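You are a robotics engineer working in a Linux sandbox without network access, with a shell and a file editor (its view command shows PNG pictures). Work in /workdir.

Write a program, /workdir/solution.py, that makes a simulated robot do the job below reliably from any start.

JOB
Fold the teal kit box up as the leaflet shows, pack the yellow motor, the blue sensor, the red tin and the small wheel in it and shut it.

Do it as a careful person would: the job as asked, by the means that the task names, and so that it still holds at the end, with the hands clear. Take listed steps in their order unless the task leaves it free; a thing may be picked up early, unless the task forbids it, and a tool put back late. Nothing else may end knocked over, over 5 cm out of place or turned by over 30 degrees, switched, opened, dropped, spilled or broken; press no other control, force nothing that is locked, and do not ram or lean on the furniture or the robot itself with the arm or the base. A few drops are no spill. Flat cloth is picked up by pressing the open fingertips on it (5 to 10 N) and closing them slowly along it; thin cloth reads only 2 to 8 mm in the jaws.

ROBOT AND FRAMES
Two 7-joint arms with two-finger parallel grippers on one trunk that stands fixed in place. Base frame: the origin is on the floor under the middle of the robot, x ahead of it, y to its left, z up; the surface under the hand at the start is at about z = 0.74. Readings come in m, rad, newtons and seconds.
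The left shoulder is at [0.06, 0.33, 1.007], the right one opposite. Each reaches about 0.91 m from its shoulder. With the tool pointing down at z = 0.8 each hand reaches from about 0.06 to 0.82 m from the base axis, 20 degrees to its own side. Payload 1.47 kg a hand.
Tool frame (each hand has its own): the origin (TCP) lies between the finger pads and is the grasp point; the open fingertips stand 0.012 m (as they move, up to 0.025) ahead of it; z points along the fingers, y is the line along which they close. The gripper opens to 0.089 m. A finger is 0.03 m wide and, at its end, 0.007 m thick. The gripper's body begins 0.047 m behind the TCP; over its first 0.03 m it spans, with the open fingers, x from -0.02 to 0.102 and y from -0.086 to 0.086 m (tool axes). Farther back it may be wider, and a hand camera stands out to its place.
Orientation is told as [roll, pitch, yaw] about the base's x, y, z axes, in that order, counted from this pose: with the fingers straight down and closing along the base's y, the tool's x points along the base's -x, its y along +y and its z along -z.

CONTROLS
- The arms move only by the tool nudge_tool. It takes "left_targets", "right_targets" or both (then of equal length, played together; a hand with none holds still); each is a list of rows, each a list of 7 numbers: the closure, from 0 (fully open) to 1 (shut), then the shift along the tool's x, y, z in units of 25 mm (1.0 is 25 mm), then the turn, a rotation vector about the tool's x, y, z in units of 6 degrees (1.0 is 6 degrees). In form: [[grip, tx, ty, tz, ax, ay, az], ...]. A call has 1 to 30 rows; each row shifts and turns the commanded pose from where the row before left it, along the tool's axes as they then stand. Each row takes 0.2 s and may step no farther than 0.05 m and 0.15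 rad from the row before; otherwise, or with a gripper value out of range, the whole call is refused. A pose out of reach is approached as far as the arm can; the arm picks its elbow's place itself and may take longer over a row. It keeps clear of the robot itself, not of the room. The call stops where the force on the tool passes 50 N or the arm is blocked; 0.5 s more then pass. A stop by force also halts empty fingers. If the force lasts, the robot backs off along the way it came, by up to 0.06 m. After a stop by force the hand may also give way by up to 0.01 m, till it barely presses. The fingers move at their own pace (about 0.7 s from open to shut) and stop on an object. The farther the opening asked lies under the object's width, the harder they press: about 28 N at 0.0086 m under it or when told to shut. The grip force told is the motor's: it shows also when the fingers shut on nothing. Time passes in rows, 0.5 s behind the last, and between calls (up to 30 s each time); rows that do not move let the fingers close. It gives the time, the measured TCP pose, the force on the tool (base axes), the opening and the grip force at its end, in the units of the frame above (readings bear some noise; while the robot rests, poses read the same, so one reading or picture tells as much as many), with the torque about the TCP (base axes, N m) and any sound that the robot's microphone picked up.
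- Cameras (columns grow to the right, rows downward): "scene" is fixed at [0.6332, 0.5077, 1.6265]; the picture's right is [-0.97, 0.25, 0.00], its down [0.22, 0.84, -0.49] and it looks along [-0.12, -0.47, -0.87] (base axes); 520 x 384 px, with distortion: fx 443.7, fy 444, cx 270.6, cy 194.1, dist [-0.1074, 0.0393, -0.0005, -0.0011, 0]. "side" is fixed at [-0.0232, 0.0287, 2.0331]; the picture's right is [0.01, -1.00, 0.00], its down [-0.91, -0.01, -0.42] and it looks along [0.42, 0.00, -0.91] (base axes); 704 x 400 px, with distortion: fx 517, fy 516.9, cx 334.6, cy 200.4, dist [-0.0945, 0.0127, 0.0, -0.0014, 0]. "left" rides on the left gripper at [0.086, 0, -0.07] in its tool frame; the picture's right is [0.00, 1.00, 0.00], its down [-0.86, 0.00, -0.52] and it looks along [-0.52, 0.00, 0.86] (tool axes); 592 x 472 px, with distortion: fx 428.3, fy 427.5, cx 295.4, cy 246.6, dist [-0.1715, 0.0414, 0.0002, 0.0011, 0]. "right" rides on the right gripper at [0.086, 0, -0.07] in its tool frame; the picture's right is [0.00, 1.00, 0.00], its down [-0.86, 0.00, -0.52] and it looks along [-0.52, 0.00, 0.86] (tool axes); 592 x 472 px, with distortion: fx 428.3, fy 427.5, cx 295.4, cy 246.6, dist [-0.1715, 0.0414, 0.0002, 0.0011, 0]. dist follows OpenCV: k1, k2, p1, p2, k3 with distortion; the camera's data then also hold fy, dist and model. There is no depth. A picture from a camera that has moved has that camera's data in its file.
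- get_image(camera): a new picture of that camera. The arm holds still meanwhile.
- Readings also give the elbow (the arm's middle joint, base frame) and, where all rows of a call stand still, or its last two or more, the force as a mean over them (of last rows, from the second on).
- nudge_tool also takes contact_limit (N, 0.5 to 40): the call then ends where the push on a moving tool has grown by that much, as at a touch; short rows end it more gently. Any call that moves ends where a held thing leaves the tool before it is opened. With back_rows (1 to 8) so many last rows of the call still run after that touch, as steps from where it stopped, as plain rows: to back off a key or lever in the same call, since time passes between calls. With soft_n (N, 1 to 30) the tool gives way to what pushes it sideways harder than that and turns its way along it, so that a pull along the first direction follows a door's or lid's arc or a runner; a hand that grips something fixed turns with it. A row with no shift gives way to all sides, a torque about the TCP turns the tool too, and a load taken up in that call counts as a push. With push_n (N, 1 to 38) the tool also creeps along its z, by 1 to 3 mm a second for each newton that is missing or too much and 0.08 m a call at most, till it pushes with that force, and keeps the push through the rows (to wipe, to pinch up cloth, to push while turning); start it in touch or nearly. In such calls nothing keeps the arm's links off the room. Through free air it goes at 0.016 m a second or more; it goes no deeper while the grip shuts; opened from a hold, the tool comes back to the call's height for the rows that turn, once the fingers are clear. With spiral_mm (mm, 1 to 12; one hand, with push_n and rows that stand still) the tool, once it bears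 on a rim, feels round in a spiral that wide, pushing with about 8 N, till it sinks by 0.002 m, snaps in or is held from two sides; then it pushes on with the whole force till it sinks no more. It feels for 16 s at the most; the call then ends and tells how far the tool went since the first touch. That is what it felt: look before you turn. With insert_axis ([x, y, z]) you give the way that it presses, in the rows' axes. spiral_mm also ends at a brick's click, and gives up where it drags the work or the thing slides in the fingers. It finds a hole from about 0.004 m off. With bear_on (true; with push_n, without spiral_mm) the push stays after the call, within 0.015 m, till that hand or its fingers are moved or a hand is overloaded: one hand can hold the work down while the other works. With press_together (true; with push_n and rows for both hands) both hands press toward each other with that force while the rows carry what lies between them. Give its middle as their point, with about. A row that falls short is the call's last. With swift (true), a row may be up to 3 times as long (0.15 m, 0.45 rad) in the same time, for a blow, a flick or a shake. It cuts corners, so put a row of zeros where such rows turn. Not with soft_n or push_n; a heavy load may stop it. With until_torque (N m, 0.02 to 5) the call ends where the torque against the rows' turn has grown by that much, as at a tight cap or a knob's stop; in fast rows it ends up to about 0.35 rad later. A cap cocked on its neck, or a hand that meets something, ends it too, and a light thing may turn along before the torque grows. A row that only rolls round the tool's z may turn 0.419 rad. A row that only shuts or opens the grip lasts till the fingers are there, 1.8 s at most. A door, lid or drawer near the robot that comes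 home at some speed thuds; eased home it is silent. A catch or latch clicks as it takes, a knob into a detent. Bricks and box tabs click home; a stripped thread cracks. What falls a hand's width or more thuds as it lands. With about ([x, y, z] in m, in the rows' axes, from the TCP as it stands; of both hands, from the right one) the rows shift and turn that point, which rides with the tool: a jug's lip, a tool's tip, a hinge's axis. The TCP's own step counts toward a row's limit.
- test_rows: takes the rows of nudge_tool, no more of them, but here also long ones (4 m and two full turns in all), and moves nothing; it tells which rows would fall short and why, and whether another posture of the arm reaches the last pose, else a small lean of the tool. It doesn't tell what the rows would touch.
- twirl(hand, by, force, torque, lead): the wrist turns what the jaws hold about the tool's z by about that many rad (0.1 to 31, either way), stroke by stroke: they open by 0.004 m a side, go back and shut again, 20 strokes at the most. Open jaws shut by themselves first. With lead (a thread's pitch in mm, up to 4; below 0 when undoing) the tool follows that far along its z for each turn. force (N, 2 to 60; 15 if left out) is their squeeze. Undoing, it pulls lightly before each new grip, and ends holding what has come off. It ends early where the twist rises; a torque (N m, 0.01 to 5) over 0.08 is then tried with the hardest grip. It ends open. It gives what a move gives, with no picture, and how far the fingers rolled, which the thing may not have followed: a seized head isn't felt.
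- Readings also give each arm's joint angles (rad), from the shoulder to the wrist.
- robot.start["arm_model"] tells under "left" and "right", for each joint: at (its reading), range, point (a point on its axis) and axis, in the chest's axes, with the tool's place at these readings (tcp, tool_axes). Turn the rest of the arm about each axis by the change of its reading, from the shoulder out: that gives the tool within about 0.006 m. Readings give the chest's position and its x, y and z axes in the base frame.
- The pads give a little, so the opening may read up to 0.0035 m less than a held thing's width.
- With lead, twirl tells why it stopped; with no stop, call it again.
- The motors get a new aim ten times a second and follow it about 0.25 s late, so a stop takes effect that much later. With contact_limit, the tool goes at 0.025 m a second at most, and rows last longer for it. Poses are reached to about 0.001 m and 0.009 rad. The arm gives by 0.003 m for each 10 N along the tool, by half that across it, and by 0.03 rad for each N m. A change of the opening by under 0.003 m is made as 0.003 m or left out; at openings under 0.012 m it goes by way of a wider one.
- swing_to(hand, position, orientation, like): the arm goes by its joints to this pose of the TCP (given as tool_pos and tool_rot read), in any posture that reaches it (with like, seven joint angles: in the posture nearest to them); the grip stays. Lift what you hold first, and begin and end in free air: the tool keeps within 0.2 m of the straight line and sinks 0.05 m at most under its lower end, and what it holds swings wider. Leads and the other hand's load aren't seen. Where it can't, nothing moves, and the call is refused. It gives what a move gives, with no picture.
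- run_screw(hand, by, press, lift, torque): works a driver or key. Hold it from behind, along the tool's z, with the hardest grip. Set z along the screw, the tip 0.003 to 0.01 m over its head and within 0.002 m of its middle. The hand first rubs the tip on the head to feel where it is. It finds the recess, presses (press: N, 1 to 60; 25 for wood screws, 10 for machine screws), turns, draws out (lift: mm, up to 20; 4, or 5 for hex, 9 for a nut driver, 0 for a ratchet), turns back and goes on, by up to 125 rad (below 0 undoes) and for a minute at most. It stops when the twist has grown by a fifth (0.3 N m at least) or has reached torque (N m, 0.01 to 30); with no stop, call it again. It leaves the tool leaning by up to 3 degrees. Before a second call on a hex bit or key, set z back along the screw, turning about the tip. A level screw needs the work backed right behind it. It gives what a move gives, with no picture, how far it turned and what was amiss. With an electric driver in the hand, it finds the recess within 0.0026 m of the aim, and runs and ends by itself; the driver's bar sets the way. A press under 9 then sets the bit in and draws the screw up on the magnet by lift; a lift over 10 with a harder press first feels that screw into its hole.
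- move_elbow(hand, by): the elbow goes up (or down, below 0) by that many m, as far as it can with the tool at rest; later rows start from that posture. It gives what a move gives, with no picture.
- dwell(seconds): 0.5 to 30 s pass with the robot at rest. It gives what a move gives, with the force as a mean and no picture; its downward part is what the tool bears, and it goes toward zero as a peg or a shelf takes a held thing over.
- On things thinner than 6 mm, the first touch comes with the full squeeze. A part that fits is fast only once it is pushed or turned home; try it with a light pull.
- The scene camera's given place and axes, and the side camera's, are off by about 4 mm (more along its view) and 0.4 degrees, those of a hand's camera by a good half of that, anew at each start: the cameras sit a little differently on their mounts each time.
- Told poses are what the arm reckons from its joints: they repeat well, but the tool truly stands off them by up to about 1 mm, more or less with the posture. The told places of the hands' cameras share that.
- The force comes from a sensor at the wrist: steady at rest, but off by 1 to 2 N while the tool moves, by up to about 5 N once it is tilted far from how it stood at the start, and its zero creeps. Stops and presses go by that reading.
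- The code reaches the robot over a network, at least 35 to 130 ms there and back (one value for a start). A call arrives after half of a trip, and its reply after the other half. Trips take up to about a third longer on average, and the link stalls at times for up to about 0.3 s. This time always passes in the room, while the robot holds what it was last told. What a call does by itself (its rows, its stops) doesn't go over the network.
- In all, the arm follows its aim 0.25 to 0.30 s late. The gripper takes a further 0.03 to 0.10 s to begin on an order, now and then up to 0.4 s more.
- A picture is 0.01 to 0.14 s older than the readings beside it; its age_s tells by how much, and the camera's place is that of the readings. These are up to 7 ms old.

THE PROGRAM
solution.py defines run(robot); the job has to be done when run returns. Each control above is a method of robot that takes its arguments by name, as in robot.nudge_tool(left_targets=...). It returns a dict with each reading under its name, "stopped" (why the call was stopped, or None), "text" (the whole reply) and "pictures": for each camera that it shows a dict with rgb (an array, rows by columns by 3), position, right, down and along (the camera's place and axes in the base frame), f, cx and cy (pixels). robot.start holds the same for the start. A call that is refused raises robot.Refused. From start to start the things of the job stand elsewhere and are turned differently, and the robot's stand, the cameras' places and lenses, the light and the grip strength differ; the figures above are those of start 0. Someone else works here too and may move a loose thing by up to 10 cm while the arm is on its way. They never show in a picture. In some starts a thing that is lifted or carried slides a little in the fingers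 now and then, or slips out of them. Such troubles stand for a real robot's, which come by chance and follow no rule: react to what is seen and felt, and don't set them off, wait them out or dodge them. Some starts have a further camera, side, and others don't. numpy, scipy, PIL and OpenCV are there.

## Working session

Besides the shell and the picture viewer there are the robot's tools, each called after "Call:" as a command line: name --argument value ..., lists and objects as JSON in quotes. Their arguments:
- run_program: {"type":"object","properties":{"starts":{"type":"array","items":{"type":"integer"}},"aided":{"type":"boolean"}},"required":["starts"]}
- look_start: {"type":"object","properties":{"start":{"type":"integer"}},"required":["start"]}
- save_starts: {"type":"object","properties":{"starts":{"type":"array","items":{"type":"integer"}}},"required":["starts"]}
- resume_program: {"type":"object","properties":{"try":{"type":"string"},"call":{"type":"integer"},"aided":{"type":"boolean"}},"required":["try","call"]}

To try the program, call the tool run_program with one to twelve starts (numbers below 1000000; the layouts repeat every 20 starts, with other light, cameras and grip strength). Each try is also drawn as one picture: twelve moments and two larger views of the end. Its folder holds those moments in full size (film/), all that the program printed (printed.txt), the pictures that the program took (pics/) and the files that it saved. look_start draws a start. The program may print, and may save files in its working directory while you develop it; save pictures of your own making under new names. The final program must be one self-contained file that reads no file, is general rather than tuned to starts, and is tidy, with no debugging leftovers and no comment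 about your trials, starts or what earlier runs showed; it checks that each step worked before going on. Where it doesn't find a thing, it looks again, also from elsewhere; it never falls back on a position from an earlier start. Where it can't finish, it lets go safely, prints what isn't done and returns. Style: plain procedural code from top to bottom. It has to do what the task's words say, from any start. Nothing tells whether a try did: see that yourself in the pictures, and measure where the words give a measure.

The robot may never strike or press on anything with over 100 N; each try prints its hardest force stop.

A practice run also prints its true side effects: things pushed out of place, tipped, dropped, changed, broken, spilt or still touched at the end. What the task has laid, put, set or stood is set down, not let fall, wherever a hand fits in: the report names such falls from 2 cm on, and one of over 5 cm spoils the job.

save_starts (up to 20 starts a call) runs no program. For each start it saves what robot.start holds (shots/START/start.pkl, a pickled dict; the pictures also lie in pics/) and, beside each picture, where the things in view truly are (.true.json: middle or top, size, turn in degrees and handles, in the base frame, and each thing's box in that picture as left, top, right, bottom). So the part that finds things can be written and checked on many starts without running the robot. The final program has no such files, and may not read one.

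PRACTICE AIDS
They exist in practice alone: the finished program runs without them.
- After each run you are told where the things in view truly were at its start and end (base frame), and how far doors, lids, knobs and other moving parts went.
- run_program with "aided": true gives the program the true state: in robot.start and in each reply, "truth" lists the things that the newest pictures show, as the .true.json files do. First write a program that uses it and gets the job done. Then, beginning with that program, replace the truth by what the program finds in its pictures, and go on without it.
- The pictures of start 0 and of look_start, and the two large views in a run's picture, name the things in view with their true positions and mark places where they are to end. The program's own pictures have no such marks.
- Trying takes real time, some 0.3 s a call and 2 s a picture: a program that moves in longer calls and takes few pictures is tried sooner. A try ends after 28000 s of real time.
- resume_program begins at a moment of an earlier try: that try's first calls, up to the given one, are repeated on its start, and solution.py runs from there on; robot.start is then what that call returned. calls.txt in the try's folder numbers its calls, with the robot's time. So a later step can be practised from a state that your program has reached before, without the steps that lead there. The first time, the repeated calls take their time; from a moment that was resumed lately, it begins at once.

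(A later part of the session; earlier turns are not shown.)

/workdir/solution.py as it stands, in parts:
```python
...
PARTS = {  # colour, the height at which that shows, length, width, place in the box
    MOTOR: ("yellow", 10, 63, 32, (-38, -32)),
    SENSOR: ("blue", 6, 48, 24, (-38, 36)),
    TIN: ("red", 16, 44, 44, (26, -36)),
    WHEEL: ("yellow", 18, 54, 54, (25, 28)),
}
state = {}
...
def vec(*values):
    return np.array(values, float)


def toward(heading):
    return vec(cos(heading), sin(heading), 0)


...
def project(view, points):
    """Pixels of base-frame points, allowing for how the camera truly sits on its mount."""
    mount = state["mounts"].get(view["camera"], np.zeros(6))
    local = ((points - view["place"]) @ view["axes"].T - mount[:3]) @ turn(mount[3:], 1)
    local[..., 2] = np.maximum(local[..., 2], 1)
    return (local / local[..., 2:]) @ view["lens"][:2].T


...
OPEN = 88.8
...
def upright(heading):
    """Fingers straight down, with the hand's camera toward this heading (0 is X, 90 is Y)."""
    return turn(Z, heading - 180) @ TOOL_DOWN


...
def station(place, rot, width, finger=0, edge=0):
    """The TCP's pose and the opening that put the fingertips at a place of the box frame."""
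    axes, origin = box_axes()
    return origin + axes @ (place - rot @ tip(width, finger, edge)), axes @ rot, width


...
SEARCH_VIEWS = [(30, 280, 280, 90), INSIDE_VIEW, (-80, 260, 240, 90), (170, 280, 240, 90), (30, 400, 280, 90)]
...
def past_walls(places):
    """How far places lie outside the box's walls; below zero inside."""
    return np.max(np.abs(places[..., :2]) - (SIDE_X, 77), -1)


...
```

View /tmp/tin.png

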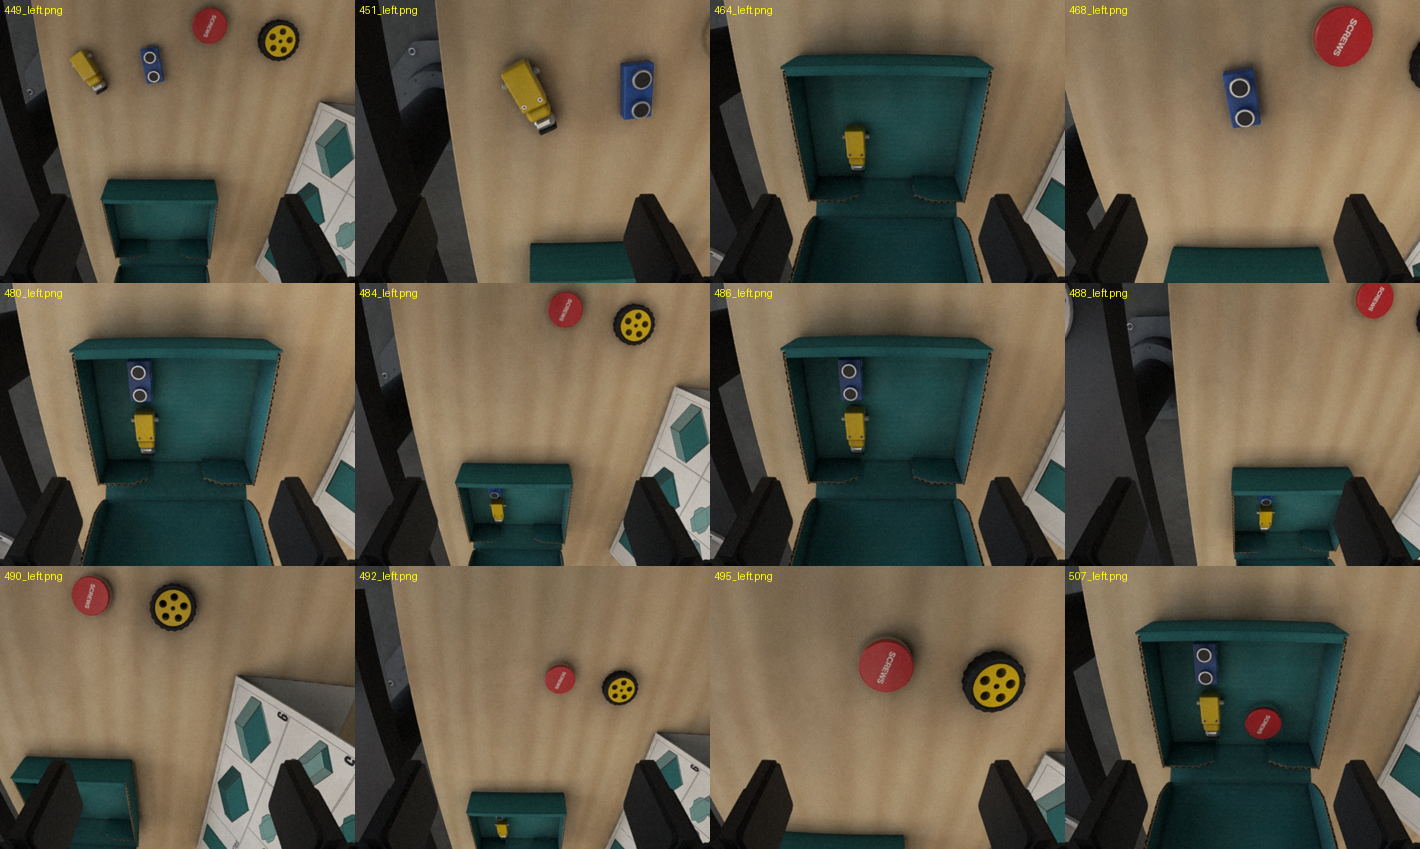

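```bash
cd /workdir && cat > /tmp/cover.py <<'E'
import numpy as np, sys
exec(open('/workdir/solution.py').read())
# (box x at the work place, parts x,y) of the 20 layouts
L=[(.468,[(.362,.253),(.461,.3),(.535,.246),(.648,.285)]),(.421,[(.335,.234),(.413,.261),(.47,.241),(.576,.24)]),
(.467,[(.391,.245),(.461,.234),(.529,.211),(.628,.263)]),(.471,[(.362,.302),(.463,.308),(.536,.257),(.629,.296)]),
(.422,[(.321,.273),(.409,.283),(.482,.338),(.576,.325)]),(.363,[(.288,.302),(.348,.235),(.413,.245),(.521,.275)]),
(.366,[(.289,.277),(.345,.223),(.409,.237),(.538,.296)]),(.365,[(.293,.255),(.353,.171),(.418,.232),(.525,.25)]),
(.467,[(.391,.205),(.465,.202),(.529,.182),(.614,.259)]),(.469,[(.355,.174),(.447,.217),(.509,.182),(.595,.257)]),
(.369,[(.276,.197),(.365,.218),(.426,.221),(.525,.226)]),(.42,[(.313,.208),(.39,.227),(.461,.239),(.569,.218)]),
(.416,[(.308,.222),(.389,.258),(.472,.203),(.599,.248)]),(.467,[(.353,.242),(.445,.224),(.53,.231),(.617,.25)]),
(.47,[(.379,.227),(.461,.243),(.536,.3),(.612,.306)]),(.469,[(.377,.236),(.437,.215),(.543,.258),(.64,.252)]),
(.466,[(.379,.248),(.465,.227),(.526,.195),(.603,.239)]),(.468,[(.4,.248),(.46,.26),(.535,.219),(.622,.221)]),
(.419,[(.326,.28),(.391,.246),(.468,.276),(.578,.299)]),(.468,[(.373,.196),(.44,.213),(.515,.228),(.598,.231)])]
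state.update(table=740.,mounts={},box=dict(x=0,y=0,yaw=0))
def view(x,y,h,hd):
    p,R,_=station(vec(x,y,h),upright(hd),OPEN)
    ax=np.array([R@vec(0,1,0),R@vec(-.857,0,-.515),R@vec(-.515,0,.857)])
    return dict(camera='left',place=p+R@vec(86,0,-70),axes=ax,lens=np.array([[428.3,0,295.4],[0,427.5,246.6],[0,0,1]]))
ring=24*np.array([toward(a) for a in range(0,360,30)])
def vis(v,p):
    px=project(v,vec(p[0],p[1],756)+ring)
    fingers=(px[:,1]>320)&((px[:,0]<140)|(px[:,0]>450))
    return np.all((px>0)&(px<(592,472))) and not fingers.any()
def cover(spots):
    vs=[view(*s) for s in spots]; rng=np.random.default_rng(0); miss=[[] for _ in range(4)]; n=[0]*4
    for bx,parts in L:
        for k,(x,y) in enumerate(parts):
            X0,Y0=1000*(x-bx),1000*y
            near=view(X0,Y0-10,130,90)
            for _ in range(150):
                p=vec(X0,Y0,0)+rng.uniform(40,100)*toward(rng.uniform(0,360))
                if p[0]<-174+25 or past_walls(p)<25: continue
                n[k]+=1
                if not any(vis(v,p) for v in vs+[near]): miss[k].append(p[:2])
    for k in range(4):
        m=np.array(miss[k]); print(list(PARTS)[k],f"{100*len(m)/n[k]:.1f}% unseen", (m.min(0).round(),m.max(0).round()) if len(m) else '')
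cover(SEARCH_VIEWS); print()
cover(SEARCH_VIEWS+[(170,400,280,90)])
E
python3 /tmp/cover.py
```

```text
yellow motor 0.0% unseen 
blue sensor 0.0% unseen 
red tin 0.0% unseen 
small wheel 0.0% unseen 

yellow motor 0.0% unseen 
blue sensor 0.0% unseen 
red tin 0.0% unseen 
small wheel 0.0% unseen 
```

```bash
cd /workdir && sed -i 's/vs+\[near\]/vs/' /tmp/cover.py && python3 /tmp/cover.py
```

```text
yellow motor 0.0% unseen 
blue sensor 0.0% unseen 
red tin 0.0% unseen 
small wheel 0.0% unseen 

yellow motor 0.0% unseen 
blue sensor 0.0% unseen 
red tin 0.0% unseen 
small wheel 0.0% unseen 
```

```bash
cd /workdir && sed -i '/^cover(/d' /tmp/cover.py && cat >> /tmp/cover.py <<'E'
vs=[view(*s) for s in SEARCH_VIEWS]
print("tin of 1033:",[bool(vis(v,(70,335))) for v in vs], [project(v,vec(70,335,756)+ring)[:,1].min().round() for v in vs])
for y in range(480,90,-20):
    print(f"{y:4d}","".join(str(sum(vis(v,(x,y)) for v in vs)).replace('0','.') for x in range(-160,341,10)))
import json
for n in (484,492):
    j=json.load(open(f"runs/057_start1033/pics/{n}_left.json")); print(n,j["position"],j["along"])
print([ (v['place'].round(),v['axes'][2].round(2)) for v in (vs[0],vs[4])])
E
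python3 /tmp/cover.py
```

```text
tin of 1033: [True, False, False, True, True] [np.float64(1.0), np.float64(-992.0), np.float64(-36.0), np.float64(3.0), np.float64(165.0)]
 480 ...................................................
 460 ...................................................
 440 111111111111111111111111111111111111111............
 420 1111111111111111111111111111111111111111...........
 400 11111111111111111111111111111111111111111..........
 380 11111111111111111111111111111111111111111..........
 360 111111111111111111111111111111111111111111.........
 340 1111111111111111111111111111111111111111111........
 320 222222222222222233333333333333333333333222211111111
 300 333333333333333344444444443333333333333322221111111
 280 333333333333333444444444444333333333333332222111111
 260 333333333333334444444444444333333333333332222211111
 240 333333333333344444444444444433333333333333222211111
 220 333333333333344444444444444443333333333333322221111
 200 222233333333444444444444444443333332222222211111111
 180 222223333334444444444444444444333222222222221111111
 160 222223333334444444444444444444433322222222222111111
 140 222223333344444444444444444444443322222222222211111
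 120 22223333333333333333444444444444333222222222221....
 100 22334444444444444444454444444443333222222222221....
484 [0.4387, 0.3637, 1.1032] [0.0181, -0.5102, -0.8599]
492 [0.4348, 0.4847, 1.1042] [0.0197, -0.5113, -0.8591]
[(array([  30.,  366., 1102.]), array([ 0.  , -0.52, -0.86])), (array([  30.,  486., 1102.]), array([ 0.  , -0.52, -0.86]))]
```

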